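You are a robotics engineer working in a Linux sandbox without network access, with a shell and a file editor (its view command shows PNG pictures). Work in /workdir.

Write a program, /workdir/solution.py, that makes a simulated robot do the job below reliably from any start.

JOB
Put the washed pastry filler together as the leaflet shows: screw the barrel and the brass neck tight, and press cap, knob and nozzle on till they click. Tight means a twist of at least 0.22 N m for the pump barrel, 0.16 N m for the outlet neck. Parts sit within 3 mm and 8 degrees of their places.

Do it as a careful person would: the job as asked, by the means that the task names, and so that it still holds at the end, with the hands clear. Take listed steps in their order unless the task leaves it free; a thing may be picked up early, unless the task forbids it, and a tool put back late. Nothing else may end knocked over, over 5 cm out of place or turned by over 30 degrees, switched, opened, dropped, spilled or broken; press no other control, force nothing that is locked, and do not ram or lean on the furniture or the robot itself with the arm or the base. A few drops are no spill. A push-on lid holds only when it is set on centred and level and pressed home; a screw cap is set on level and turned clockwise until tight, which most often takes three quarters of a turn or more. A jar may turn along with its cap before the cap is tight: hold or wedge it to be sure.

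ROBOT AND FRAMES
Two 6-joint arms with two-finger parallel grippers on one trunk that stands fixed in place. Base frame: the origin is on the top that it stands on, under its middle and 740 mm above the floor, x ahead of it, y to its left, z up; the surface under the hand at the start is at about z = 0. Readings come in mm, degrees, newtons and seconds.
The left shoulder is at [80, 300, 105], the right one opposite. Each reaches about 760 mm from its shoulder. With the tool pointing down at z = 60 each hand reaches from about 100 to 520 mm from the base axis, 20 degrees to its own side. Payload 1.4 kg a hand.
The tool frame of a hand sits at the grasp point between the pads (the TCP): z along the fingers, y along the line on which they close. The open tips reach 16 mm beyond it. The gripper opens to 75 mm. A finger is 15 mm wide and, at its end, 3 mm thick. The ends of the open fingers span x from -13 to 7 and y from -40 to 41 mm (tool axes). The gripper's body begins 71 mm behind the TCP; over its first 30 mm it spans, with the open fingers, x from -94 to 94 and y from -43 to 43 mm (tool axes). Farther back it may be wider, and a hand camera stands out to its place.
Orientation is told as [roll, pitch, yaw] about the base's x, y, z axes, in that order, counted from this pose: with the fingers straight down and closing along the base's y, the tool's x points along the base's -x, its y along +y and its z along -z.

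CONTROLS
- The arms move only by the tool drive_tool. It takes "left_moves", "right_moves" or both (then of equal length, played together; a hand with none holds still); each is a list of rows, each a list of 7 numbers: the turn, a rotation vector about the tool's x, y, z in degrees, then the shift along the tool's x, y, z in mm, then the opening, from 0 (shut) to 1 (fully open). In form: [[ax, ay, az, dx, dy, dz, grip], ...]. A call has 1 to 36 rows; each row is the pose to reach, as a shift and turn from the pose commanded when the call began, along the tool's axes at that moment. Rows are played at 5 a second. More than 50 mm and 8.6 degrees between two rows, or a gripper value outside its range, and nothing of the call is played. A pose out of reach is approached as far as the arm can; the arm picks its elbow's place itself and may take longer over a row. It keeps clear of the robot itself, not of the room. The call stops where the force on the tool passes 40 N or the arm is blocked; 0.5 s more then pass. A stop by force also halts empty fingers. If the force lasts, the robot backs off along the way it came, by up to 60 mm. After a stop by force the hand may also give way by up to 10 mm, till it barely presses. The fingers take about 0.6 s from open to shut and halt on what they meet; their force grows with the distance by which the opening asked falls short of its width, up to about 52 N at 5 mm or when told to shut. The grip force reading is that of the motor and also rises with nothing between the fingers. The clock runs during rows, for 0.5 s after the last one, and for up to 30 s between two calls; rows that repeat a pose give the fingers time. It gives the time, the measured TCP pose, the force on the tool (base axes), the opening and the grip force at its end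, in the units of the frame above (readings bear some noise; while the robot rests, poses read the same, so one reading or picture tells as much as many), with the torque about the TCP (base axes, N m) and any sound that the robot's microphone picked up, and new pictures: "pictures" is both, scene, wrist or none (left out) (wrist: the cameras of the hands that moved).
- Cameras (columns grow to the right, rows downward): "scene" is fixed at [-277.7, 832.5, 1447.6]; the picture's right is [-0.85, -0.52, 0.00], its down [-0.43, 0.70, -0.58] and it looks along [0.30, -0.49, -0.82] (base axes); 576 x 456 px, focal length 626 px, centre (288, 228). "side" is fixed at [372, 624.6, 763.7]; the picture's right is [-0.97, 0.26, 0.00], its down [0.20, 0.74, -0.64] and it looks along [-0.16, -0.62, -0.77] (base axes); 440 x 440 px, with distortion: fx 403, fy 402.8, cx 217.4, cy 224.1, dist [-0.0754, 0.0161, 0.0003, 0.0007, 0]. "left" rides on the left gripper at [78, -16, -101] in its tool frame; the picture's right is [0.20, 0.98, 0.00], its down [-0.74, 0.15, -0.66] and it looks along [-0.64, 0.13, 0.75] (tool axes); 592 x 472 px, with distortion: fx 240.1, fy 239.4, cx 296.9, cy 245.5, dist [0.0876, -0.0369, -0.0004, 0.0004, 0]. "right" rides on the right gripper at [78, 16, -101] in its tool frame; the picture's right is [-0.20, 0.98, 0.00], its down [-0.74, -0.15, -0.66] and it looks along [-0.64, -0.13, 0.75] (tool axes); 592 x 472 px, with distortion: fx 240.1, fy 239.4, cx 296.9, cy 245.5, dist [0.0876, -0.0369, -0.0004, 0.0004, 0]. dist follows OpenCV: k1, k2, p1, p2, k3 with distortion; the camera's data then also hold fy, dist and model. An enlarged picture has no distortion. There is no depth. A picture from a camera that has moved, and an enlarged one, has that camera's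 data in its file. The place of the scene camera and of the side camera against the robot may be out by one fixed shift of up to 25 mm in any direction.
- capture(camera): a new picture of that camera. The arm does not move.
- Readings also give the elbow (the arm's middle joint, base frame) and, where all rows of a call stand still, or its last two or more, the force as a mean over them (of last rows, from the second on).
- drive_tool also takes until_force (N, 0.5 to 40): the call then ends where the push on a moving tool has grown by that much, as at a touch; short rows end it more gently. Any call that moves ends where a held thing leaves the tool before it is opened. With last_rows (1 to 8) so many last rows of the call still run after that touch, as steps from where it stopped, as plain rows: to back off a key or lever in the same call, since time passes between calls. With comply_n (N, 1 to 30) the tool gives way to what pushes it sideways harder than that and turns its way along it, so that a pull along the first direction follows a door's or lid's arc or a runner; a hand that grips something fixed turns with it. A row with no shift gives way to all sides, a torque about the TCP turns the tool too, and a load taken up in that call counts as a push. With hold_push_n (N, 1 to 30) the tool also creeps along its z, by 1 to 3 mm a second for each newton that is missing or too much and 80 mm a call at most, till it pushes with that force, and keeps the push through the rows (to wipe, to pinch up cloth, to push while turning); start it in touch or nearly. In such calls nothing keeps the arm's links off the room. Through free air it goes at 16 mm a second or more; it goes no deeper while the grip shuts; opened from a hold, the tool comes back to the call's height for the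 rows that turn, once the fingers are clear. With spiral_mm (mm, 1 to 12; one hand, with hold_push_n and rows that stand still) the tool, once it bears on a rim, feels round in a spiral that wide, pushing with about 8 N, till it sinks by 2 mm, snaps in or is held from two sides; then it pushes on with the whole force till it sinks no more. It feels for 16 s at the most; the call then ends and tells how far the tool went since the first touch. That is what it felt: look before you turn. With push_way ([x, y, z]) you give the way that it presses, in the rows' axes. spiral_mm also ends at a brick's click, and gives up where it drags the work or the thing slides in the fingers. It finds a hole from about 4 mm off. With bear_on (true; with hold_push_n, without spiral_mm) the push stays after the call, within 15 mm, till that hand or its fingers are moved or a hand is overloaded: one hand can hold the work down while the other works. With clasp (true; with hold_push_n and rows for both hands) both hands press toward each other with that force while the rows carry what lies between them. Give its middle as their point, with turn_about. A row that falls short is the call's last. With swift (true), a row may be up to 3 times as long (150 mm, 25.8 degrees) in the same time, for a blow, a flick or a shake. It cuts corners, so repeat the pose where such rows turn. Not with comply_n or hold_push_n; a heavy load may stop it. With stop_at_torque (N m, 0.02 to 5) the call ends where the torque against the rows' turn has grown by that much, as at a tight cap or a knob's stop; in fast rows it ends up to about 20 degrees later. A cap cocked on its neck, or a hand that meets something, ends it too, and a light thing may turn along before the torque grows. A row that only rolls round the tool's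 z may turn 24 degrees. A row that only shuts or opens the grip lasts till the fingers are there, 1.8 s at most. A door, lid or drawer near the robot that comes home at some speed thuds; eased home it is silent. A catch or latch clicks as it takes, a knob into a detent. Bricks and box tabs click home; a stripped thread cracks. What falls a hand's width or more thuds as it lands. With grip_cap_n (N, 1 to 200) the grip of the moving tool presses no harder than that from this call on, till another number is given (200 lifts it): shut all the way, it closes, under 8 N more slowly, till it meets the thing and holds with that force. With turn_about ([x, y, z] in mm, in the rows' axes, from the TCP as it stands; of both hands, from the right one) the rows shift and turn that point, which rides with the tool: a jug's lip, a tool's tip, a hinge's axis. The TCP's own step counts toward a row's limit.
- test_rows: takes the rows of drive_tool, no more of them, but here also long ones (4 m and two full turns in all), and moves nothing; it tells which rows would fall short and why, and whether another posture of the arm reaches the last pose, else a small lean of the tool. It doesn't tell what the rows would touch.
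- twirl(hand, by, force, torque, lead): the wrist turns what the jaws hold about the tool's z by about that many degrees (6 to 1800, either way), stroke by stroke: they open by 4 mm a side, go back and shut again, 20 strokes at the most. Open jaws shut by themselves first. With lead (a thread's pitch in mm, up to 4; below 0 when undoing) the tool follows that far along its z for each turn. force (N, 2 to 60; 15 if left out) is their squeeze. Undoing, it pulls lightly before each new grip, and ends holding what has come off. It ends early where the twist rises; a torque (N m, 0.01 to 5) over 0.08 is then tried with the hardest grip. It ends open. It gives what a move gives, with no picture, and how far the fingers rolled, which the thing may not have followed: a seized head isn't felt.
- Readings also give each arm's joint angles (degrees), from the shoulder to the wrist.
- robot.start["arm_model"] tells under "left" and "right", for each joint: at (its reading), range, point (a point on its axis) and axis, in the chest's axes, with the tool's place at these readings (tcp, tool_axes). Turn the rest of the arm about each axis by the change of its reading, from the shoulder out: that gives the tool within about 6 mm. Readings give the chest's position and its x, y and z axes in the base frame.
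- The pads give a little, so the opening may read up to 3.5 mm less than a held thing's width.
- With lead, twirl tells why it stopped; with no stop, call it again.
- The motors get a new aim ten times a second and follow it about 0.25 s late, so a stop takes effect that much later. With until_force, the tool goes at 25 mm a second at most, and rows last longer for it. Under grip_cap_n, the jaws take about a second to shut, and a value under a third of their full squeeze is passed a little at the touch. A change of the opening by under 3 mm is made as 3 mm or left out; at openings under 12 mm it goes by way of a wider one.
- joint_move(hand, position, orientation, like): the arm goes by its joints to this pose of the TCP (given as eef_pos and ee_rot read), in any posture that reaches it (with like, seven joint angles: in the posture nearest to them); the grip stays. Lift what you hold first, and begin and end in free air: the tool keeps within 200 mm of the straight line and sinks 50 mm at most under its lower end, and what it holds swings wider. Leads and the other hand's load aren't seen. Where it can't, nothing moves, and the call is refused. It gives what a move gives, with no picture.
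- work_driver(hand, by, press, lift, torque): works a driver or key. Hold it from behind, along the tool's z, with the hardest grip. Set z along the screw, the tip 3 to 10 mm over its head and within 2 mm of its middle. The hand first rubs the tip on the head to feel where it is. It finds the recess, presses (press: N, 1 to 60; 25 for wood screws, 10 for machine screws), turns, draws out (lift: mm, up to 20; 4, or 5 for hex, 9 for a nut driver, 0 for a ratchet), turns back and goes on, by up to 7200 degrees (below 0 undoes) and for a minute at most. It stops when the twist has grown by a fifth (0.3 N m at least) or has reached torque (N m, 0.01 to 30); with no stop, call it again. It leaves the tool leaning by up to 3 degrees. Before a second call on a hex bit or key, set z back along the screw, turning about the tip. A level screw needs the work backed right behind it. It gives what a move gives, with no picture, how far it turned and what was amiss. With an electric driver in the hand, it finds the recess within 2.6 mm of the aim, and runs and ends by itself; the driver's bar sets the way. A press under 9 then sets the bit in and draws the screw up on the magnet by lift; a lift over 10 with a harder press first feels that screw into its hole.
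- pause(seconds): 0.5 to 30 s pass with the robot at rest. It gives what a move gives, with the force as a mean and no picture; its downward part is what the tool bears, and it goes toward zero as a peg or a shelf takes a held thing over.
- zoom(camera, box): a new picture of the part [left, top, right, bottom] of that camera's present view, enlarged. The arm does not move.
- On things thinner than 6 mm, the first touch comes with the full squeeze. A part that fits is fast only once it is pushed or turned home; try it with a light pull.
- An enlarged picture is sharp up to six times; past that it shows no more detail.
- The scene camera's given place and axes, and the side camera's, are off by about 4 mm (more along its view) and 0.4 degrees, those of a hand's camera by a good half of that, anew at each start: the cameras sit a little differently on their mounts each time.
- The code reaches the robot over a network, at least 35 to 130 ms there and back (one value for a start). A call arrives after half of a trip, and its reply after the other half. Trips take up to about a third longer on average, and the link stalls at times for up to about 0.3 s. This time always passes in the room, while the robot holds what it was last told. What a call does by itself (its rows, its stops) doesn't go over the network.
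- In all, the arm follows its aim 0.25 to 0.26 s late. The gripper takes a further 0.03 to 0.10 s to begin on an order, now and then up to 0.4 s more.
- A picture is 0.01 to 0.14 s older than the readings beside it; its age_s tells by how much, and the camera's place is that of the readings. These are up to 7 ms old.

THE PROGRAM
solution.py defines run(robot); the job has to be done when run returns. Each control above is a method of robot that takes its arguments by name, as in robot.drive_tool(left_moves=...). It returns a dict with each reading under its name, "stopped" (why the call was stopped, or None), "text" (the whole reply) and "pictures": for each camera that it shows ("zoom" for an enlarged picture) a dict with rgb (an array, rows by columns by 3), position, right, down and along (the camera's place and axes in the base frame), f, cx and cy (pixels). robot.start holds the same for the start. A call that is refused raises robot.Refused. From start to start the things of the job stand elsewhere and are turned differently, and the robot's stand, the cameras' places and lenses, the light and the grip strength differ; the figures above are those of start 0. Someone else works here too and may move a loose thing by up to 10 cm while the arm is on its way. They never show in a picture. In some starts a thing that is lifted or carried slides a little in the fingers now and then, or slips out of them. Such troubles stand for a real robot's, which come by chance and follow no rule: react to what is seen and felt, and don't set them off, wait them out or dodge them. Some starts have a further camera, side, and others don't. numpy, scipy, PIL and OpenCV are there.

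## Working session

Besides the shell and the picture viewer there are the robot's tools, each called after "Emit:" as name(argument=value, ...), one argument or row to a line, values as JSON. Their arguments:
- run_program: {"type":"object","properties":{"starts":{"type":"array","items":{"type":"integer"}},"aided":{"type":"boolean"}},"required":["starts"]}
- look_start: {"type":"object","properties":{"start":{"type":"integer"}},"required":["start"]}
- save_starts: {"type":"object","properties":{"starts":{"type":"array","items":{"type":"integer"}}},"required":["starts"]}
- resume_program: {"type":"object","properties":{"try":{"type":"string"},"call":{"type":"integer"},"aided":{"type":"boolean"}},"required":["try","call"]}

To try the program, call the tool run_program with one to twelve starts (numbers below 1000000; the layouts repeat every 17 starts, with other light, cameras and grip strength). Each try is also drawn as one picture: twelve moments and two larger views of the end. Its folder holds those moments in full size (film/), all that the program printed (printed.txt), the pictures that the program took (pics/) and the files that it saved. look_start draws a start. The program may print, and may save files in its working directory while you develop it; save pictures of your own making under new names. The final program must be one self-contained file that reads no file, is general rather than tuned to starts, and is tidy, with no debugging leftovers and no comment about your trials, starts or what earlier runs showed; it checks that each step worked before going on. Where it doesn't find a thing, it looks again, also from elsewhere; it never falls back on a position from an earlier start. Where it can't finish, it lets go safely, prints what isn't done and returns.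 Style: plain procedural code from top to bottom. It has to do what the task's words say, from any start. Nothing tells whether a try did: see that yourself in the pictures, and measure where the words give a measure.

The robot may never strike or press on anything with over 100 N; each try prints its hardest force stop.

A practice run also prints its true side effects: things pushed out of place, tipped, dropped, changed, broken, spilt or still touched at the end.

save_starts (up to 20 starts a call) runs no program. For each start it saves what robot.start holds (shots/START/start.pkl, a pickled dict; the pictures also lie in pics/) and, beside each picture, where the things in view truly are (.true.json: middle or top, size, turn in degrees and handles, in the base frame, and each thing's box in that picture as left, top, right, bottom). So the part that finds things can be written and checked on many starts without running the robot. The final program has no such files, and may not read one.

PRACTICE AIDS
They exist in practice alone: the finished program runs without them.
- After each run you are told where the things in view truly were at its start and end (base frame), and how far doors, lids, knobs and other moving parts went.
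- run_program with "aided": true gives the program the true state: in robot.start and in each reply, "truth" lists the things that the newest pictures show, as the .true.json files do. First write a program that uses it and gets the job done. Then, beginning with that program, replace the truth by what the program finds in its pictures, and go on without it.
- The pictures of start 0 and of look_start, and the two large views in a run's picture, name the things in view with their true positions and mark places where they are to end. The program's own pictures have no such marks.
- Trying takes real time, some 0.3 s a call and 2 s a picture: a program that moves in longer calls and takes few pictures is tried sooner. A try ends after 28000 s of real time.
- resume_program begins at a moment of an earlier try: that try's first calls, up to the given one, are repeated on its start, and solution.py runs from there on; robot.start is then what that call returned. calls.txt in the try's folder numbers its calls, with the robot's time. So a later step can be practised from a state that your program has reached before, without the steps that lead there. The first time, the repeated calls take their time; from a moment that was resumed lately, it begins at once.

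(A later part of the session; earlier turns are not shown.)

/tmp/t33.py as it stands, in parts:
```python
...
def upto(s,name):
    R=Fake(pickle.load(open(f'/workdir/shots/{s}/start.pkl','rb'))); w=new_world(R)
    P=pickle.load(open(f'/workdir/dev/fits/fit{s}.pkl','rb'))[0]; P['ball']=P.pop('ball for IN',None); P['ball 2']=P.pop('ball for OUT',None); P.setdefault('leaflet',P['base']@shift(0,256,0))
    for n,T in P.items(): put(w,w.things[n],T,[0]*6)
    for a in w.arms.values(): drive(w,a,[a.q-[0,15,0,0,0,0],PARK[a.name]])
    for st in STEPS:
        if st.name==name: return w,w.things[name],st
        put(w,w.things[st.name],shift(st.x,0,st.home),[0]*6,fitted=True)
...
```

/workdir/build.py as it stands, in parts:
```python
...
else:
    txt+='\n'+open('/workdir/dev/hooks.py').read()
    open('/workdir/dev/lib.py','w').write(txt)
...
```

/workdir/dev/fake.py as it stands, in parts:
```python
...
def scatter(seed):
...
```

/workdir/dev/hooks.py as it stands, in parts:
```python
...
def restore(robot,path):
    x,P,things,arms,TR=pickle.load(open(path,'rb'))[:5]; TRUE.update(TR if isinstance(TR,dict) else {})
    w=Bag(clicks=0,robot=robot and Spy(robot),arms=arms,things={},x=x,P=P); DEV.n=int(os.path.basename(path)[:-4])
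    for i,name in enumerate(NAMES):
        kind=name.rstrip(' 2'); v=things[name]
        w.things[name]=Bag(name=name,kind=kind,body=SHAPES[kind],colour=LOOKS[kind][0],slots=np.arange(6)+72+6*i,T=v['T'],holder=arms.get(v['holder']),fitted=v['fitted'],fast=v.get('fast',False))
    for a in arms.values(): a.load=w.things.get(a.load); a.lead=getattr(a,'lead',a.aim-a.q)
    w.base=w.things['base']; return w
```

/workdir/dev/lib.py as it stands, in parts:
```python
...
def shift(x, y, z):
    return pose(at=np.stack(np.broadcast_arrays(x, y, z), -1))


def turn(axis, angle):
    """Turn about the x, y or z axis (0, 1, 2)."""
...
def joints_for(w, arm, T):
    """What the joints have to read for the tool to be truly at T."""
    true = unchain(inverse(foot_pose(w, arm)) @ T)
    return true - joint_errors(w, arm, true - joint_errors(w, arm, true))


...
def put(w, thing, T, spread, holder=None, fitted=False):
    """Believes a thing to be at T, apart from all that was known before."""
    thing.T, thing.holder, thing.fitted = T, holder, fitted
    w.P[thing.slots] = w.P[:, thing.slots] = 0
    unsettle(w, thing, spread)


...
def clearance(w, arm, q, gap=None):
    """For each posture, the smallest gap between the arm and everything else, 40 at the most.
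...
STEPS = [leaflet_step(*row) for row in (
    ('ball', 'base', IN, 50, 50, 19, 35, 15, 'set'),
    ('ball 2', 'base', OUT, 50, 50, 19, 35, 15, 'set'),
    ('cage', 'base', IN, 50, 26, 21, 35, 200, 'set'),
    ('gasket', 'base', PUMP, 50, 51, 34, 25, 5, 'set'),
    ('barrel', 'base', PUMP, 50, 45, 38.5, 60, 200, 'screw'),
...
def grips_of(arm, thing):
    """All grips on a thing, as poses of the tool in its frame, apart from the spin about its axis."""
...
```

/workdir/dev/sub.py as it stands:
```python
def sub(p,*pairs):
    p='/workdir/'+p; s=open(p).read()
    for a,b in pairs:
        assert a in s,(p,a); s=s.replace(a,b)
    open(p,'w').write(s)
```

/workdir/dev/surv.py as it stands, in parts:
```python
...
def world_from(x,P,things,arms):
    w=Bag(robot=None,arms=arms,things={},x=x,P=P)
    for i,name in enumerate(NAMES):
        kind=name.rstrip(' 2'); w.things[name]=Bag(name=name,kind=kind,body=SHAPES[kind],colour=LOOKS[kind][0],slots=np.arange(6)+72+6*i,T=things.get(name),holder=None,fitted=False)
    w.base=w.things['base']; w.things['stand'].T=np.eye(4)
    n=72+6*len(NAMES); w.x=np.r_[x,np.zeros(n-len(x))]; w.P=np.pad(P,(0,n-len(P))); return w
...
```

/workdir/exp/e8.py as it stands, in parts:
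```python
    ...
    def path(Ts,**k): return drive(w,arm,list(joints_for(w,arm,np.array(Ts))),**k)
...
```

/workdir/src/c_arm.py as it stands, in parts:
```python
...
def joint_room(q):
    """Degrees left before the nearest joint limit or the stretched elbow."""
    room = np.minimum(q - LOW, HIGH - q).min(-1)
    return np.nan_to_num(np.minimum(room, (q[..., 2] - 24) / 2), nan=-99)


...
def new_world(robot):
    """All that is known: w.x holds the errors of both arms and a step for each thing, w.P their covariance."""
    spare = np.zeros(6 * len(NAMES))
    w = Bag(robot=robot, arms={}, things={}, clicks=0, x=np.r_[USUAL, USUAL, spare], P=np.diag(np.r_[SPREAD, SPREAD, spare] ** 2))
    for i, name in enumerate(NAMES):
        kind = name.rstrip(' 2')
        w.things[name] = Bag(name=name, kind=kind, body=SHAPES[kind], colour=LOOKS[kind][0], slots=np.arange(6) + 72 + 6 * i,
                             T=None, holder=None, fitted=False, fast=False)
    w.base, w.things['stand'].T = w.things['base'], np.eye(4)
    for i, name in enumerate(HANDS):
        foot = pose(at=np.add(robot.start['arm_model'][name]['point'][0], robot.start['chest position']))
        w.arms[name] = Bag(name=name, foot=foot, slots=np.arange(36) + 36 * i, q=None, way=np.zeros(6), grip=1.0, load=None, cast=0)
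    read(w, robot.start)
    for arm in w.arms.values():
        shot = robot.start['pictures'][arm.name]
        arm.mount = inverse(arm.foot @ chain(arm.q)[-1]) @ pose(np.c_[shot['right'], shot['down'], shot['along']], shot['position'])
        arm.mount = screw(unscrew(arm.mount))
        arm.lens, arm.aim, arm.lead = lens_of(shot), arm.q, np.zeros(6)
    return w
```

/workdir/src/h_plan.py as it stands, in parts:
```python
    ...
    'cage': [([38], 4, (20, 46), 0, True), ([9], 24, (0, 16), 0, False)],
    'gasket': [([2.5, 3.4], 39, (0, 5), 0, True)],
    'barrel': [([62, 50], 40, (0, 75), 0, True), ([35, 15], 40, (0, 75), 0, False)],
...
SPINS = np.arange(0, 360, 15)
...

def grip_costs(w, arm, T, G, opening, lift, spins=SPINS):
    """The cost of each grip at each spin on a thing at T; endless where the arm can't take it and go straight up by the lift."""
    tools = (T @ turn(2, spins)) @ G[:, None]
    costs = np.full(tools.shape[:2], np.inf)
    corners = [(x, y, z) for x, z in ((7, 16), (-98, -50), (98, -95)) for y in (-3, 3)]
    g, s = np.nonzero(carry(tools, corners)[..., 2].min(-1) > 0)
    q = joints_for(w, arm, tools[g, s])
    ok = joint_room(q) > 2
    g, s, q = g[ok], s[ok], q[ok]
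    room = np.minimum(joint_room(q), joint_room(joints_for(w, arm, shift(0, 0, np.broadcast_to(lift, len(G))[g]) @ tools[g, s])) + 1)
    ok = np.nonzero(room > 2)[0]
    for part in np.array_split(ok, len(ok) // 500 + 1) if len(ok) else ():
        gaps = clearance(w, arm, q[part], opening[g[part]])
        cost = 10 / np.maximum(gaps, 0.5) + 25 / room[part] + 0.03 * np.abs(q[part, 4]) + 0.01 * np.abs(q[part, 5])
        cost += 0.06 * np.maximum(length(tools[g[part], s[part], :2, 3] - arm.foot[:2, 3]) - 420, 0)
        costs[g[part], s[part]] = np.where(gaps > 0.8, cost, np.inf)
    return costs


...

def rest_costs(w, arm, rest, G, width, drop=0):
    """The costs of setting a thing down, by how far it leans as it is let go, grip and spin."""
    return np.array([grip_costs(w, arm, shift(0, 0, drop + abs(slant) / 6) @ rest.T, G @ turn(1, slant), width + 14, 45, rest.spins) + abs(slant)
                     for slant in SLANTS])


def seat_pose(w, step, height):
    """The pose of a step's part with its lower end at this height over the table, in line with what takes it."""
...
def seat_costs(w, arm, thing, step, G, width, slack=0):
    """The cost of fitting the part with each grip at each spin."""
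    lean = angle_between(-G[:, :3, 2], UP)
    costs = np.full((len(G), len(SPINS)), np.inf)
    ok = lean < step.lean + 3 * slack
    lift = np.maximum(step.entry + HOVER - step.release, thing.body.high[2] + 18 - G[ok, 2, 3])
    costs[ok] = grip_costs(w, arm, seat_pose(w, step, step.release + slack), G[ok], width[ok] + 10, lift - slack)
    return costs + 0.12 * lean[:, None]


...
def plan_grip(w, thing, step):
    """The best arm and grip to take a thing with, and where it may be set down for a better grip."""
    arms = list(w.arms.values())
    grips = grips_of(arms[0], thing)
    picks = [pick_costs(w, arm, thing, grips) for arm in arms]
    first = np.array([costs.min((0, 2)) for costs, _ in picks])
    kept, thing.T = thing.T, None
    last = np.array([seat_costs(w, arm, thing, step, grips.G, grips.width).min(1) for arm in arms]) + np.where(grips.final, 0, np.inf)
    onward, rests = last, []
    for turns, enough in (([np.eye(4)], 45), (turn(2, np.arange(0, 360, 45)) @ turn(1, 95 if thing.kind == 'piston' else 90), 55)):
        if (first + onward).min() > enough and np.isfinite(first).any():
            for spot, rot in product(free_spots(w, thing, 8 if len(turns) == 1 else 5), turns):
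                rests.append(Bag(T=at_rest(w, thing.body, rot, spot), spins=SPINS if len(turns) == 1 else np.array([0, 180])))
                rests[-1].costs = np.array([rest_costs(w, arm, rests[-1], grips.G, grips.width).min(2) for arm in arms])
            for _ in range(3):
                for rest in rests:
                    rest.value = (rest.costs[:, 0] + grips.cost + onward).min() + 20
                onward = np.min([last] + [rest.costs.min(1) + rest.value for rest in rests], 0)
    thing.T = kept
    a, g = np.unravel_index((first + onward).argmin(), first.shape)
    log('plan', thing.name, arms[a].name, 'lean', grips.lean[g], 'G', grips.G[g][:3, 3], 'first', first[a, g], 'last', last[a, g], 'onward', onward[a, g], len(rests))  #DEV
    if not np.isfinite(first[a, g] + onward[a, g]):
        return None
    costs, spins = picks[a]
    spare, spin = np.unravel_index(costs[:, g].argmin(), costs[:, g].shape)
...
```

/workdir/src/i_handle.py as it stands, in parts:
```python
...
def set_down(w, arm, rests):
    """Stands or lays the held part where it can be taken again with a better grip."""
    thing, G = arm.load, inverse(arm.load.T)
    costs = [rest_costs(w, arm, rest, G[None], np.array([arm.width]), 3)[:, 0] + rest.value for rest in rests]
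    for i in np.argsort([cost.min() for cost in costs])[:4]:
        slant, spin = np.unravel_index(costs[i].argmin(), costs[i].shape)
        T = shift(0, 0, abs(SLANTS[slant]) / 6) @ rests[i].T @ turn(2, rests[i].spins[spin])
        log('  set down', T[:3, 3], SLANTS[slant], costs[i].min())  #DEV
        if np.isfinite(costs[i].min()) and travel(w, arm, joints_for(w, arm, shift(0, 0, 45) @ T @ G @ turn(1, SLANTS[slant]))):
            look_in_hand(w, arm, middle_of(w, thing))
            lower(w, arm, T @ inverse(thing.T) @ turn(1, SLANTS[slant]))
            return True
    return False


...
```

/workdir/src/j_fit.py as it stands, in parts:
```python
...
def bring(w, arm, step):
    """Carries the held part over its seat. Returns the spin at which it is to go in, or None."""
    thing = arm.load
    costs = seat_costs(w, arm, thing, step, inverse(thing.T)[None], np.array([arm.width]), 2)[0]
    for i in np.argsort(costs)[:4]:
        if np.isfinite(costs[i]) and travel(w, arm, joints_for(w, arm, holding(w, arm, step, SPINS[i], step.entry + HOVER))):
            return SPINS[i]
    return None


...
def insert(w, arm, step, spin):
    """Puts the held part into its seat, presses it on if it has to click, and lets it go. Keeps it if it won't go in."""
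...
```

```bash
cd /workdir && python3 - <<'EOF'
import sys,re; sys.path.insert(0,'dev')
from sub import sub
sub('src/h_plan.py',
('''def grip_costs(w, arm, T, G, opening, lift, spins=SPINS):
    """The cost of each grip at each spin on a thing at T; endless where the arm can't take it and go straight up by the lift."""''',
'''def grip_costs(w, arm, T, G, opening, lift, spins=SPINS, slack=0):
    """The cost of each grip at each spin on a thing at T; endless where the arm can't take it and go straight up by the lift.

    Slack eases the margins, for a grip that came out a little off the planned one."""'''),
("[..., 2].min(-1) > 0)","[..., 2].min(-1) > -slack)"),
("    ok = joint_room(q) > 2\n","    ok = joint_room(q) > 2 - slack\n"),
("tools[g, s])) + 1)\n    ok = np.nonzero(room > 2)[0]","tools[g, s])) + 1 + slack)\n    ok = np.nonzero(room > 2 - slack)[0]"),
("25 / room[part]","25 / np.maximum(room[part], 1)"),
("np.where(gaps > 0.8, cost, np.inf)","np.where(gaps > 0.8 - slack, cost, np.inf)"),
("def rest_costs(w, arm, rest, G, width, drop=0):","def rest_costs(w, arm, rest, G, width, slack=0):"),
("shift(0, 0, drop + abs(slant) / 6) @ rest.T, G @ turn(1, slant), width + 14, 45, rest.spins)","shift(0, 0, abs(slant) / 6) @ rest.T, G @ turn(1, slant), width + 14, 45, rest.spins, slack)"),
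("seat_pose(w, step, step.release + slack), G[ok], width[ok] + 10, lift - slack)","seat_pose(w, step, step.release), G[ok], width[ok] + 10, lift, SPINS, slack)"),
("'gasket': [([2.5, 3.4]","'gasket': [([2.6, 3.3, 4]"),
("""    first = np.array([costs.min((0, 2)) for costs, _ in picks])
""","""    first = np.array([costs.min((0, 2)) + [6 * thing.tried.count((arm.name, lean)) for lean in grips.lean] for arm, (costs, _) in zip(arms, picks)])
"""),
("""    for rest in rests:
        rest.spins = rest""","""    thing.tried.append((arms[a].name, grips.lean[g]))
    for rest in rests:
        rest.spins = rest"""))
sub('src/i_handle.py',("np.array([arm.width]), 3)","np.array([arm.width]), 2.5)"))
sub('src/j_fit.py',("np.array([arm.width]), 2)[0]","np.array([arm.width]), 2.5)[0]"))
sub('src/c_arm.py',("fitted=False, fast=False)","fitted=False, fast=False, tried=[])"))
sub('dev/hooks.py',("fast=v.get('fast',False))","fast=v.get('fast',False),tried=[])"))
sub('dev/surv.py',("holder=None,fitted=False)","holder=None,fitted=False,tried=[],fast=False)"))
EOF
python3 build.py; export OMP_NUM_THREADS=1 OPENBLAS_NUM_THREADS=1; python3 dev/fake.py v 8 > /tmp/o1 & python3 dev/fake.py 105 100 > /tmp/o2; wait; cut -c1-400 /tmp/o2; grep -B12 "plan collar" /tmp/o1 | cut -c1-200; tail -1 /tmp/o1 | cut -c1-400
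```

```text
1780 lines
5 sim 960 s, 497 calls, cpu 45 | ball l0(27) | ball l0(27) | cage l90(81) l44(69) l0(18) | gask l0(25) | barr r51(33) r58(34) r51(38) r58(40) r51(44) r44(40) l-10(10) Sl0/150 | neck l-10(13) Sl0/150 | pist r90(73) l-30(15) | cap l20(32) | knob r-58(45) | nozz l-10(17) | coll l0(22) | hopp l-30(13) | cove l-10(15)
0 sim 842 s, 440 calls, cpu 32 | ball l0(28) | ball l0(33) | cage l0(14) | gask l-165(inf) l-165(inf) l-165(inf) l-165(inf) l-165(inf) l-165(inf) l-165(inf) l-165(inf) l-165(inf) l-165(inf) FAILED!!! | barr r51(21) Sl10/135 | neck r0(12) Sr20/150 | pist r58(52) l-30(14) | cap r-143(60) l44(19) | knob r-20(15) | nozz r-90(55) r-58(24) | coll r-150(101) l90(47) r44(18) | hopp l-30(13) | cove l-20(15
  press 38 [0.00 0.00 0.00] [-19.3 14.4 -64.4]
  true 141.50 None None
plan nozzle left lean -165 G [0.2 0.0 8.8] first inf last inf onward inf 0
plan nozzle left lean -165 G [0.2 0.0 8.8] first inf last inf onward inf 0
plan nozzle left lean -165 G [0.2 0.0 8.8] first inf last inf onward inf 0
plan nozzle left lean -165 G [0.2 0.0 8.8] first inf last inf onward inf 0
plan nozzle left lean -165 G [0.2 0.0 8.8] first inf last inf onward inf 0
plan nozzle left lean -165 G [0.2 0.0 8.8] first inf last inf onward inf 0
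plan nozzle left lean -165 G [0.2 0.0 8.8] first inf last inf onward inf 0
plan nozzle left lean -165 G [0.2 0.0 8.8] first inf last inf onward inf 0
plan nozzle left lean -165 G [0.2 0.0 8.8] first inf last inf onward inf 0
plan nozzle left lean -165 G [0.2 0.0 8.8] first inf last inf onward inf 0
plan collar right lean 20 G [1.5 0.0 13.9] first 10.10 last 6.36 onward 6.36 0
8 sim 747 s, 374 calls, cpu 23 | ball l0(24) | ball l0(30) | cage l0(15) | gask l0(22) | barr r58(22) Sl10/135 | neck r51(32) Sr20/150 | pist r-30(13) | cap r-20(22) | knob r-150(66) l58(24) | nozz l-165(inf) l-165(inf) l-165(inf) l-165(inf) l-165(inf) l-165(inf) l-165(inf) l-165(inf) l-165(inf) l-165(inf) FAILED!!! | coll r20(16) | hopp l-30(12) | cove l-20(15)
```

```bash
cd /workdir && export OMP_NUM_THREADS=1 OPENBLAS_NUM_THREADS=1; cat > /tmp/t34.py <<'EOF'
import sys; sys.path.insert(0,'/tmp')
from t33 import *
lib.log=lambda *a:print(*map(fmt,a))
def best(w,t):
    out=[]
    for a in w.arms.values():
        g=grips_of(a,t); spins=np.arange(0,360,5)
        for G,wd,l in zip(g.G,g.width,g.lean):
            q=joints_for(w,a,t.T@turn(2,spins)@G); ok=joint_room(q)>2
            if ok.any():
                c=clearance(w,a,q[ok],np.full(ok.sum(),wd+7)); i=c.argmax(); out.append((round(c[i],1),a.name,int(l),int(wd),G[:3,3].round(1).tolist(),int(spins[ok][i])))
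    for o in sorted(out)[::-1][:5]: print(o)
w,t,st=upto(8,'nozzle'); best(w,t); print(np.degrees(np.arctan2(t.T[2,1],t.T[2,0])))
w,_,_=upto(8,'ball'); best(w,w.things['nozzle'])
w,t,st=upto(0,'gasket'); rng=scatter(100)
w,t,st=upto(0,'ball')
for s in STEPS[:4]:
    rng(w,s)
    if s.name!='gasket': put(w,w.things[s.name],shift(s.x,0,s.home),[0]*6,fitted=True)
t=w.things['gasket']; print(t.T[:3,3]); best(w,t)
EOF
python3 /tmp/t34.py | cut -c1-900; python3 dev/fake.py v 105 > /tmp/o1;  grep -A14 "plan barrel" /tmp/o1 | grep -v reach | head -12
```

```text
(np.float64(0.4), 'right', -90, 23, [-13.5, 0.0, 11.0], 350)
(np.float64(0.2), 'right', -122, 23, [-10.9, 0.0, 4.0], 345)
(np.float64(0.2), 'left', -122, 23, [-10.9, 0.0, 4.0], 345)
(np.float64(-0.2), 'right', -114, 23, [-11.9, 0.0, 5.6], 350)
(np.float64(-0.2), 'right', -129, 23, [-9.9, 0.0, 2.7], 345)
177.92307769038956
(np.float64(0.6), 'right', -114, 23, [-11.9, 0.0, 5.6], 345)
(np.float64(0.6), 'left', -114, 23, [-11.9, 0.0, 5.6], 345)
(np.float64(0.4), 'right', -114, 23, [-11.9, 0.0, 9.6], 345)
(np.float64(0.4), 'left', -114, 23, [-11.9, 0.0, 9.6], 345)
(np.float64(0.2), 'right', -90, 23, [-13.5, 0.0, 11.0], 345)
[340.91 167.66   0.  ]
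(np.float64(0.6), 'right', 20, 39, [3.8, 0.0, 17.5], 245)
(np.float64(-0.1), 'right', 20, 39, [3.8, 0.0, 16.8], 245)
(np.float64(-0.2), 'right', 10, 39, [1.4, 0.0, 18.0], 250)
(np.float64(-0.8), 'right', 20, 39, [3.8, 0.0, 16.1], 245)
(np.float64(-0.9), 'right', 10, 39, [1.4, 0.0, 17.3], 250)
plan barrel right lean 51 G [1.7 0.0 52.7] first 9.29 last 23.33 onward 23.33 0
  close barrel [0.29 -0.25 0.23 0.04 0.01 0.04]
  gap 40 40
  set down [140.9 115.9 20.0] 0 2.74
plan barrel right lean 58 G [5.4 0.0 54.6] first 8.88 last 25.05 onward 25.05 0
  close barrel [0.7 0.3 1.1 -0.0 0.0 0.0]
  gap 40 40
  set down [140.8 115.9 20.0] 0 2.05
plan barrel right lean 51 G [4.8 0.0 55.2] first 14.85 last 23.05 onward 23.05 0
  close barrel [0.79 0.26 0.86 -0.04 0.00 0.05]
  gap 40 40
  set down [140.8 115.9 20.0] 0 2.12
```

```bash
cd /workdir; ls; wc -l src/*.py dev/*.py; ls runs
```

```text
build.py
dev
exp
pics
runs
shots
solution.py
src
src_bak1
start0
    77 src/a_head.py
   166 src/b_shapes.py
   130 src/c_arm.py
   392 src/d_see.py
   123 src/e_room.py
   127 src/f_move.py
   121 src/g_survey.py
   168 src/h_plan.py
   145 src/i_handle.py
   250 src/j_fit.py
    58 dev/ba.py
    21 dev/cam.py
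    64 dev/fake.py
    38 dev/geo.py
    37 dev/geofit.py
    80 dev/hooks.py
    42 dev/kin.py
  1780 dev/lib.py
    24 dev/models.py
    14 dev/mont.py
    24 dev/mv.py
    20 dev/replay.py
     5 dev/sub.py
    20 dev/surv.py
   149 dev/vis.py
  4075 total
002_start1
003_start1
004_start0
005_start0
005_start11
005_start3
006_start12
006_start13
006_start6
007_start3
008_start0
009_start0
010_start0
011_start0
011_start1
011_start13
011_start2
011_start3
012_start10
012_start11
012_start12
012_start14
012_start15
012_start16
012_start4
012_start5
012_start6
012_start7
012_start8
012_start9
013_start14
013_start9
014_start3
015_start1
016_start3
017_start3
018_start3
019_start3
020_start3
021_start3
022_start3
```

```bash
cd /workdir; cat src/a_head.py src/b_shapes.py src/c_arm.py
```

```text
"""Assembles the pastry filler with two arms, guided by the hand cameras.

Lengths are in mm, angles in degrees, poses are 4 x 4 matrices. The z axis of a part runs from
the end that goes in first to the end that is on top once it is fitted.
"""
from itertools import islice, product, takewhile
from types import SimpleNamespace as Bag

import cv2
import numpy as np
from scipy.sparse.csgraph import dijkstra
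from scipy.spatial import ConvexHull
from scipy.spatial.transform import Rotation

HANDS = ('left', 'right')
UP = np.array([0.0, 0.0, 1.0])


# ---------------------------------------------------------------- poses

def pose(rot=np.eye(3), at=(0, 0, 0)):
    rot, at = np.asarray(rot, float), np.asarray(at, float)
    out = np.zeros(np.broadcast_shapes(rot.shape[:-2], at.shape[:-1]) + (4, 4))
    out[..., :3, :3], out[..., :3, 3], out[..., 3, 3] = rot, at, 1
    return out


def shift(x, y, z):
    return pose(at=np.stack(np.broadcast_arrays(x, y, z), -1))


def turn(axis, angle):
    """Turn about the x, y or z axis (0, 1, 2)."""
    angle = np.radians(angle)
    i, j = (axis + 1) % 3, (axis + 2) % 3
    out = np.zeros(np.shape(angle) + (4, 4)) + np.eye(4)
    out[..., i, i] = out[..., j, j] = np.cos(angle)
    out[..., j, i], out[..., i, j] = np.sin(angle), -np.sin(angle)
    return out


def inverse(T):
    rot = np.swapaxes(T[..., :3, :3], -1, -2)
    return pose(rot, -(rot @ T[..., :3, 3:])[..., 0])


def carry(T, points):
    return np.asarray(points, float) @ np.swapaxes(T[..., :3, :3], -1, -2) + (T[:3, 3] if T.ndim == 2 else T[..., None, :3, 3])


def screw(step):
    """Pose from a shift and a rotation vector."""
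    return pose(cv2.Rodrigues(np.radians(np.array(step[3:], float)))[0], step[:3])


def unscrew(T):
    return np.r_[T[:3, 3], Rotation.from_matrix(T[:3, :3]).as_rotvec(degrees=True)]


def adjoint(T):
    """Carries a small step from the frame T to the frame in which T is given."""
    rot = T[:3, :3]
    return np.block([[rot, np.cross(T[:3, 3], rot.T).T * np.pi / 180], [0 * rot, rot]])


def length(v):
    return np.sqrt((np.asarray(v) ** 2).sum(-1))


def unit(v):
    return v / (length(v)[..., None] + 1e-12)


def angle_between(a, b):
    return np.degrees(np.arccos(np.clip((unit(a) * unit(b)).sum(-1), -1, 1)))


# ---------------------------------------------------------------- shapes

def shape(lathes=(), solids=(), holes=(), blur=0.2):
    """lathes: (closed outline of radius and height, (x, y)); solids: corners of convex bodies;
    holes: (x, y, z of the rim, radius); blur: how closely its outline shows in a picture."""
    out = Bag(lathes=[], solids=[], holes=holes, blur=blur)
    cloud = []
    for outline, at in lathes:
        p = np.array(outline, float)
        d = np.roll(p, -1, 0) - p
        low = np.array([0, p[:, 1].min() - 30])
        grid = np.stack(np.mgrid[:2 * p[:, 0].max() + 61, :2 * np.ptp(p[:, 1]) + 121], -1) / 2 + low
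        along = np.clip(((grid[:, :, None] - p) * d).sum(-1) / (d * d).sum(-1), 0, 1)
        field = length(grid[:, :, None] - p - along[..., None] * d).min(-1)
        inside = cv2.fillPoly(np.zeros(field.shape, np.uint8), [np.int32(np.round(2 * (p - low)))[:, ::-1].copy()], 1)
        out.lathes.append(Bag(p=p, d=d, n=unit(d[:, ::-1] * [1, -1]), at=np.array([*at, 0.0]), low=low, field=np.where(inside, -field, field)))
        cloud += [(at[0] + r * np.cos(a), at[1] + r * np.sin(a), z) for r, z in p for a in np.arange(12) * np.pi / 6]
    for corners in solids:
        corners = np.array(corners, float)
        hull = ConvexHull(corners)
        normals = hull.equations[:, :3]
        edges = [[*corners[np.intersect1d(face, hull.simplices[j])], normals[i], normals[j]]
                 for i, face in enumerate(hull.simplices) for j in hull.neighbors[i] if j > i and normals[i] @ normals[j] < 0.9995]
        out.solids.append(Bag(planes=np.unique(hull.equations.round(5), axis=0), edges=np.array(edges)))
        cloud += list(corners)
    out.cloud = np.array(cloud)
    out.skin = out.cloud[ConvexHull(out.cloud).vertices]
    out.low, out.high = out.cloud.min(0), out.cloud.max(0)
    out.middle = (out.low + out.high) / 2
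    out.size = length(out.cloud - out.middle).max()
    return out


def turned(outline, **more):
    return shape([(outline, (0, 0))], **more)


def block(x, y, low, high, corner=0.0):
    arc = np.radians([0, 30, 60, 90] if corner else [0])
    return [(i * (x - corner + corner * np.cos(a)), j * (y - corner + corner * np.sin(a)), z)
            for i in (-1, 1) for j in (-1, 1) for a in arc for z in (low, high)]


def holder(x, y, inner, outer, top):
    return [(inner, 12), (outer, 12), (outer, top), (inner, top)], (x, y)


IN, PUMP, OUT = -78, 12, 84
SHAPES = {
    'base': shape(solids=[block(121.7, 59.7, 2.3, 13.7), block(110, 30, 14, 50)],
                  holes=[(IN, 0, 50, 12.5), (PUMP, 0, 50, 20.5), (OUT, 0, 50, 12.5)]),
    'hopper board': shape([holder(-35, -85, 12.6, 15.6, 17), holder(-45, -15, 35, 38, 15), holder(35, 70, 12.5, 18.2, 23),
                           holder(20, -85, 0, 6, 20), holder(70, -85, 0, 6, 20), holder(60, -25, 0, 16, 20)], [block(99.6, 124.6, 2.4, 11.7, 12)]),
    'pump board': shape([holder(-50, 70, 20.8, 24, 19), holder(30, 70, 15, 18.2, 19), holder(-60, -10, 12.6, 15.8, 19), holder(5, -10, 0, 7, 21),
                         holder(-65, -85, 0, 4, 21), holder(-5, -85, 0, 18.5, 16), holder(60, -80, 0, 10, 15)], [block(104.6, 119.6, 2.4, 11.7, 12)]),
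    'leaflet': shape(solids=[[(x, y, z) for x in (-211, 211) for y, z in ((-94.5, 2), (96, 2), (52, 265))]]),
    'stand': shape([([(0, 0), (56, 0), (56, 50), (42, 50), (42, 500), (0, 500)], (0, 0)), holder(60, 300, 0, 46, 85), holder(60, -300, 0, 46, 85)],
                   [np.add(block(40, 107, 0, 12), (60, y, 0)) for y in (-300, 300)]),
    'ball': turned([(7.2 * np.sin(a), 8 - 7.2 * np.cos(a)) for a in np.linspace(0, np.pi, 13)], blur=0.7),
    'cage': turned([(9, 0), (12, 0), (12, 16), (9, 16)], solids=[block(6.5, 2, 16, 46)]),
    'gasket': turned([(11.4, 0), (19.5, 0), (19.5, 5), (11.4, 5)]),
    'barrel': turned([(15, 0), (19.1, 0), (20.1, 1), (20.1, 74), (19.1, 75), (16.2, 75), (15, 73.8)]),
    'neck': turned([(4.7, 0), (11.8, 0), (11.8, 11), (16, 11), (16, 33), (8, 33), (8, 44), (6.9, 45), (4.7, 45)]),
    'piston': turned([(0, 0), (14.4, 0), (14.4, 12.5), (4.95, 12.5), (4.95, 112.8), (3.4, 114.4), (0, 114.4)]),
    'cap': turned([(20.3, 0), (24.5, 0), (24.5, 16), (5.6, 16), (5.6, 10), (20.3, 10)]),
    'knob': turned([(5.2, 0), (11, 0), (16, 6), (16, 20), (11, 25), (0, 25), (0, 14), (5.2, 14)]),
    'nozzle': turned([(8.1, 0), (11.5, 0), (11.5, 20), (4.1, 55), (2, 55), (4, 13), (8.1, 13)]),
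    'collar': turned([(12, 0), (27, 0), (27, 13), (24, 13), (24, 4), (12, 4)]),
    'hopper': turned([(9, 0), (11.2, 0), (11.2, 11), (19, 11), (19, 18), (37.9, 44), (37.9, 88), (34.6, 88), (34.6, 44), (9, 18)]),
    'cover': turned([(0, 0), (33.5, 0), (33.5, 5.8), (40.7, 5.8), (40.7, 10), (9, 10), (9, 29.5), (0, 29.5)]),
}
# For each kind of thing: its colour and the tilts at which it can rest.
LOOKS = {'base': ('grey', [0]), 'hopper board': ('blue', [0]), 'pump board': ('blue', [0]), 'leaflet': ('grey', [0]), 'stand': ('grey', [0]),
         'collar': ('yellow', [0, 25, 155, 180]), 'gasket': ('red', [0]), 'knob': ('red', [0, 90, 180]), 'cage': ('green', [0, 100]),
         'neck': ('yellow', [0, 90]), 'cover': ('grey', [0, 148]), 'hopper': ('steel', [0, 52, 90, 180]), 'cap': ('black', [0, 18, 180]),
         'barrel': ('steel', [0, 90]), 'nozzle': ('white', [0, 95]), 'piston': ('grey', [0, 95]), 'ball': ('grey', [0])}
FIXTURES = ('base', 'hopper board', 'pump board', 'leaflet', 'stand')
NAMES = [*LOOKS, 'ball 2']


def distance_to(body, points):
    """Distance of points from a shape, in its frame; below 0 inside."""
    out = np.full(len(points), 99.0)
    for lathe in body.lathes:
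        cell = 2 * np.c_[np.hypot(points[:, 0] - lathe.at[0], points[:, 1] - lathe.at[1]), points[:, 2] - lathe.low[1]]
        known = np.clip(cell + 0.5, 0, np.array(lathe.field.shape) - 1).astype(int)
        out = np.minimum(out, lathe.field[known[:, 0], known[:, 1]] + np.maximum(length(cell - known) - 1, 0) / 2)
    for solid in body.solids:
        out = np.minimum(out, (points @ solid.planes[:, :3].T + solid.planes[:, 3]).max(1))
    return out


def hidden_by(body, points, eye):
    """Which points the shape hides from the eye, all in its frame."""
    far = length(eye - points)[:, None]
    rays = (eye - points) / far
    hit = np.zeros(len(points), bool)
    with np.errstate(all='ignore'):
        for lathe in body.lathes:
            near = length(np.cross(lathe.at + UP * lathe.p[:, 1].mean() - points, rays)) < length(lathe.p - [0, lathe.p[:, 1].mean()]).max()
            start, way = points[near] - lathe.at, rays[near]
            r0, z0, dr = lathe.p[:, 0], lathe.p[:, 1], lathe.d[:, 0]
            dz = np.where(np.abs(lathe.d[:, 1]) < 1e-3, 1e-3, lathe.d[:, 1])
            A, B, C = [(u[:, :2] * v[:, :2]).sum(1)[:, None] for u, v in ((way, way), (start, way), (start, start))]
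            a, b = dz * r0 + dr * (start[:, 2:] - z0), dr * way[:, 2:]
            qa, qb, qc = dz * dz * A - b * b, dz * dz * B - a * b, dz * dz * C - a * a
            root = np.sqrt(qb * qb - qa * qc)
            for t in ((root - qb) / qa, (-root - qb) / qa):
                r, z = np.sqrt(A * t * t + 2 * B * t + C) - r0, start[:, 2:] + t * way[:, 2:] - z0
                s = (r * dr + z * dz) / (dr * dr + dz * dz)
                hit[near] |= ((t > 0.05) & (t < far[near]) & (s >= 0) & (s <= 1) & (np.abs(r - s * dr) + np.abs(z - s * dz) < 0.05)).any(1)
        for solid in body.solids:
            slope = rays @ solid.planes[:, :3].T
            t = -(points @ solid.planes[:, :3].T + solid.planes[:, 3]) / slope
            hit |= np.maximum(np.where(slope < 0, t, 0).max(1), 0.05) < np.minimum(np.where(slope >= 0, t, np.inf).min(1), far[:, 0])
        for x, y, z, r in body.holes:
            mouth = points + rays * ((z - points[:, 2]) / rays[:, 2])[:, None]
            hit &= (length(mouth[:, :2] - (x, y)) > r) | (length(points[:, :2] - (x, y)) > r + 1) | (points[:, 2] > z)
    return hit


def edges_of(body, eye, step):
    """Points on the edges that the eye sees, their tangents and outward directions, and which lie on a contour."""
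    out = []

    def ring(centre, radius):
        a = np.linspace(0, 2 * np.pi, max(16, int(2 * np.pi * radius / step)), endpoint=False)
        outward = np.c_[np.cos(a), np.sin(a), 0 * a]
        return centre + radius * outward, outward[:, [1, 0, 2]] * [-1, 1, 1], outward

    def line(a, b, outward, contour):
        n = max(1, round(length(b - a) / step))
        ones = np.ones((n, 1))
        out.append((a + (np.arange(n)[:, None] + 0.5) / n * (b - a), ones * unit(b - a), ones * outward, np.full(n, contour)))

    for lathe in body.lathes:
        e = eye - lathe.at
        for i, (r, z) in enumerate(lathe.p):
            before, after = lathe.n[i - 1], lathe.n[i]
            if r > 0.1:
                points, tangents, outward = ring(lathe.at + z * UP, r)
                n0, n1 = before[0] * outward + before[1] * UP, after[0] * outward + after[1] * UP
                f0, f1 = ((eye - points) * n0).sum(1) > 0, ((eye - points) * n1).sum(1) > 0
                ok = (f0 != f1) | (f0 & (before @ after < 0.85))
                out.append((points[ok], tangents[ok], (n0 + n1)[ok], (f0 != f1)[ok] & (not lathe.at.any())))
            if after[0] > 0.05:
                c = (after[0] * r - after[1] * (e[2] - z)) / (after[0] * np.hypot(e[0], e[1]) + 1e-9)
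                for sign in (-1, 1) if abs(c) < 1 else ():
                    a = np.arctan2(e[1], e[0]) + sign * np.arccos(c)
                    outward = np.array([np.cos(a), np.sin(a), 0])
                    start = lathe.at + r * outward + z * UP
                    line(start, start + lathe.d[i, 0] * outward + lathe.d[i, 1] * UP, after[0] * outward + after[1] * UP, not lathe.at.any())
    for solid in body.solids:
        for a, b, n0, n1 in solid.edges:
            f0, f1 = (eye - a) @ n0 > 0, (eye - a) @ n1 > 0
            if f0 != f1 or (f0 and n0 @ n1 < 0.8):
                line(a, b, n0 + n1, f0 != f1)
    for x, y, z, r in body.holes:
        points, tangents, outward = ring(np.array([x, y, z]), r)
        out.append((points, tangents, UP - outward, np.ones(len(points), bool)))
    points, tangents, outward, contour = [np.concatenate(column) for column in zip(*out)]
    outward = unit(outward)
    ok = ~hidden_by(body, points + 0.2 * outward, eye)
    return points[ok], tangents[ok], outward[ok], contour[ok]


# ---------------------------------------------------------------- arm

LOW = np.array([-140, -88, 2, -88, -88, -118.0])
HIGH = np.array([140, 118, 175, 88, 88, 118.0])
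JOINT_AXES = ((2, 1), (1, 1), (1, 1), (1, 1), (0, -1), (2, -1))
JOINT_ZERO = np.array([0, 0, 90, 90, 0, 0.0])
LINKS = (shift(0, 0, 0), shift(20, 0, 41), shift(0, 0, 264), shift(245, 0, 60), shift(0, 0, -74), shift(0, 0, 0))
FLANGE = pose(np.diag([-1, 1, -1]), (-44, 0, -166.3))
MASSES = ((1, 1.0, (0, 0, 132)), (2, 0.6, (0, 0, 0)), (2, 0.8, (122, 0, 30)), (3, 0.8, (0, 0, -37)), (5, 0.7, (0, 0, -76)))
LAG = np.array([0.2, 0.25, 0.3, 0.55, 0.6, 0.85])

OFFSET, FOOT, MOUNT, SAG, PLAY, LOCAL = (slice(a, a + 6) for a in range(0, 36, 6))
SPREAD = np.array([1, 1, 2.5, 2.5, 2, 2.5, 8, 5, 4, 0.5, 0.5, 0.3, 2.5, 2.5, 2.5, 0.3, 0.3, 0.3,
                   0.01, 0.08, 0.4, 0.5, 0.5, 0.1, 0.11, 0.04, 0.04, 0.06, 0.1, 0.1, 0.1, 0.12, 0.15, 0.25, 0.2, 0.2])
USUAL = np.r_[np.zeros(18), 0, 0, 0.3, 0.5, 0.3, np.zeros(13)]
BACKLASH = np.array([0.11, 0.03, 0, 0.03, 0.1, 0.1])


def chain(q):
    """Frames of the six joints and of the tool, from the arm's foot."""
    frames, T = [], np.eye(4)
    for i, (axis, sign) in enumerate(JOINT_AXES):
        T = T @ LINKS[i] @ turn(axis, sign * (q[..., i] - JOINT_ZERO[i]))
        frames.append(T)
    return frames + [T @ FLANGE]


def unchain(T):
    """Joint angles that put the tool at T, seen from the arm's foot; not a number where it is too far."""
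    T = T @ inverse(FLANGE)
    wrist = T[..., :3, 3]
    swing = np.degrees(np.arctan2(wrist[..., 1], wrist[..., 0]))
    M = turn(2, -swing) @ T
    pitch = np.arctan2(M[..., 0, 2], M[..., 2, 2])
    out, up = M[..., 0, 3] + 74 * np.sin(pitch) - 20, M[..., 2, 3] + 74 * np.cos(pitch) - 41
    upper, fore, crook = 264, np.hypot(245, 60), np.degrees(np.arctan2(60, 245))
    with np.errstate(invalid='ignore'):
        bend = np.arccos((out ** 2 + up ** 2 - upper ** 2 - fore ** 2) / (2 * upper * fore))
    shoulder = np.degrees(np.arctan2(out, up) - np.arctan2(fore * np.sin(bend), upper + fore * np.cos(bend)))
    elbow = np.degrees(bend) + crook
    return np.stack([swing, shoulder, elbow, np.degrees(pitch) + 180 - shoulder - elbow,
                     np.degrees(np.arcsin(np.clip(M[..., 1, 2], -1, 1))), -np.degrees(np.arctan2(M[..., 1, 0], M[..., 1, 1]))], -1)


def weight_torques(q):
    frames = chain(q)
    out = np.zeros(q.shape)
    for link, mass, at in MASSES:
        centre = frames[link][..., :3, :3] @ np.array(at, float) + frames[link][..., :3, 3]
        for i, (axis, sign) in enumerate(JOINT_AXES[:link + 1]):
            lever, about = centre - frames[i][..., :3, 3], sign * frames[i][..., :3, axis]
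            out[..., i] += 0.00981 * mass * (lever[..., 0] * about[..., 1] - lever[..., 1] * about[..., 0])
    return out


def joint_errors(w, arm, q):
    x = w.x[arm.slots]
    return x[OFFSET] + x[SAG] * weight_torques(q) + x[PLAY] - BACKLASH * arm.way + x[LOCAL]


def foot_pose(w, arm):
    return arm.foot @ screw(w.x[arm.slots][FOOT])


def tool_pose(w, arm, q=None):
    """Where the tool truly is when the joints read q."""
    q = arm.q if q is None else q
    return foot_pose(w, arm) @ chain(q + joint_errors(w, arm, q))[-1]


def camera_pose(w, arm, q=None):
    return tool_pose(w, arm, q) @ arm.mount @ screw(w.x[arm.slots][MOUNT])


def joints_for(w, arm, T):
    """What the joints have to read for the tool to be truly at T."""
    true = unchain(inverse(foot_pose(w, arm)) @ T)
    return true - joint_errors(w, arm, true - joint_errors(w, arm, true))


def joint_room(q):
    """Degrees left before the nearest joint limit or the stretched elbow."""
    room = np.minimum(q - LOW, HIGH - q).min(-1)
    return np.nan_to_num(np.minimum(room, (q[..., 2] - 24) / 2), nan=-99)


def read(w, reply):
    """Takes in the readings of a reply. What was learnt about the old posture fades with the distance from it."""
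    w.clicks += any(word in str(reply.get('heard')) for word in ('snap', 'click'))
    for arm in w.arms.values():
        rot = Rotation.from_euler('xyz', reply[arm.name + '_ee_rot'], degrees=True).as_matrix() @ FLANGE[:3, :3]
        q = unchain(inverse(arm.foot) @ pose(rot, reply[arm.name + '_eef_pos']))
        if arm.q is not None and length(q - arm.q) > 0.12:
            keep = np.exp(-np.r_[0.2 + np.abs(q - arm.q) / 0.25, np.full(6, length(q - arm.q) / 80)])
            slots = arm.slots[PLAY.start:]
            w.x[slots] *= keep
            w.P[slots] *= keep[:, None]
            w.P[:, slots] *= keep
            w.P[slots, slots] += (1 - keep ** 2) * SPREAD[PLAY.start:] ** 2
        arm.q, arm.gap = q, reply[arm.name + '_finger_gap']
        arm.force = np.array(reply.get(arm.name + '_mean force', reply[arm.name + '_force']))
    return reply


def lens_of(shot):
    return Bag(focal=np.array([shot['f'], shot.get('fy', shot['f'])]), centre=np.array([shot['cx'], shot['cy']]),
               bend=shot.get('dist', (0, 0)), size=np.array(shot['rgb'].shape[1::-1]))


def new_world(robot):
    """All that is known: w.x holds the errors of both arms and a step for each thing, w.P their covariance."""
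    spare = np.zeros(6 * len(NAMES))
    w = Bag(robot=robot, arms={}, things={}, clicks=0, x=np.r_[USUAL, USUAL, spare], P=np.diag(np.r_[SPREAD, SPREAD, spare] ** 2))
    for i, name in enumerate(NAMES):
        kind = name.rstrip(' 2')
        w.things[name] = Bag(name=name, kind=kind, body=SHAPES[kind], colour=LOOKS[kind][0], slots=np.arange(6) + 72 + 6 * i,
                             T=None, holder=None, fitted=False, fast=False, tried=[])
    w.base, w.things['stand'].T = w.things['base'], np.eye(4)
    for i, name in enumerate(HANDS):
        foot = pose(at=np.add(robot.start['arm_model'][name]['point'][0], robot.start['chest position']))
        w.arms[name] = Bag(name=name, foot=foot, slots=np.arange(36) + 36 * i, q=None, way=np.zeros(6), grip=1.0, load=None, cast=0)
    read(w, robot.start)
    for arm in w.arms.values():
        shot = robot.start['pictures'][arm.name]
        arm.mount = inverse(arm.foot @ chain(arm.q)[-1]) @ pose(np.c_[shot['right'], shot['down'], shot['along']], shot['position'])
        arm.mount = screw(unscrew(arm.mount))
        arm.lens, arm.aim, arm.lead = lens_of(shot), arm.q, np.zeros(6)
    return w
```

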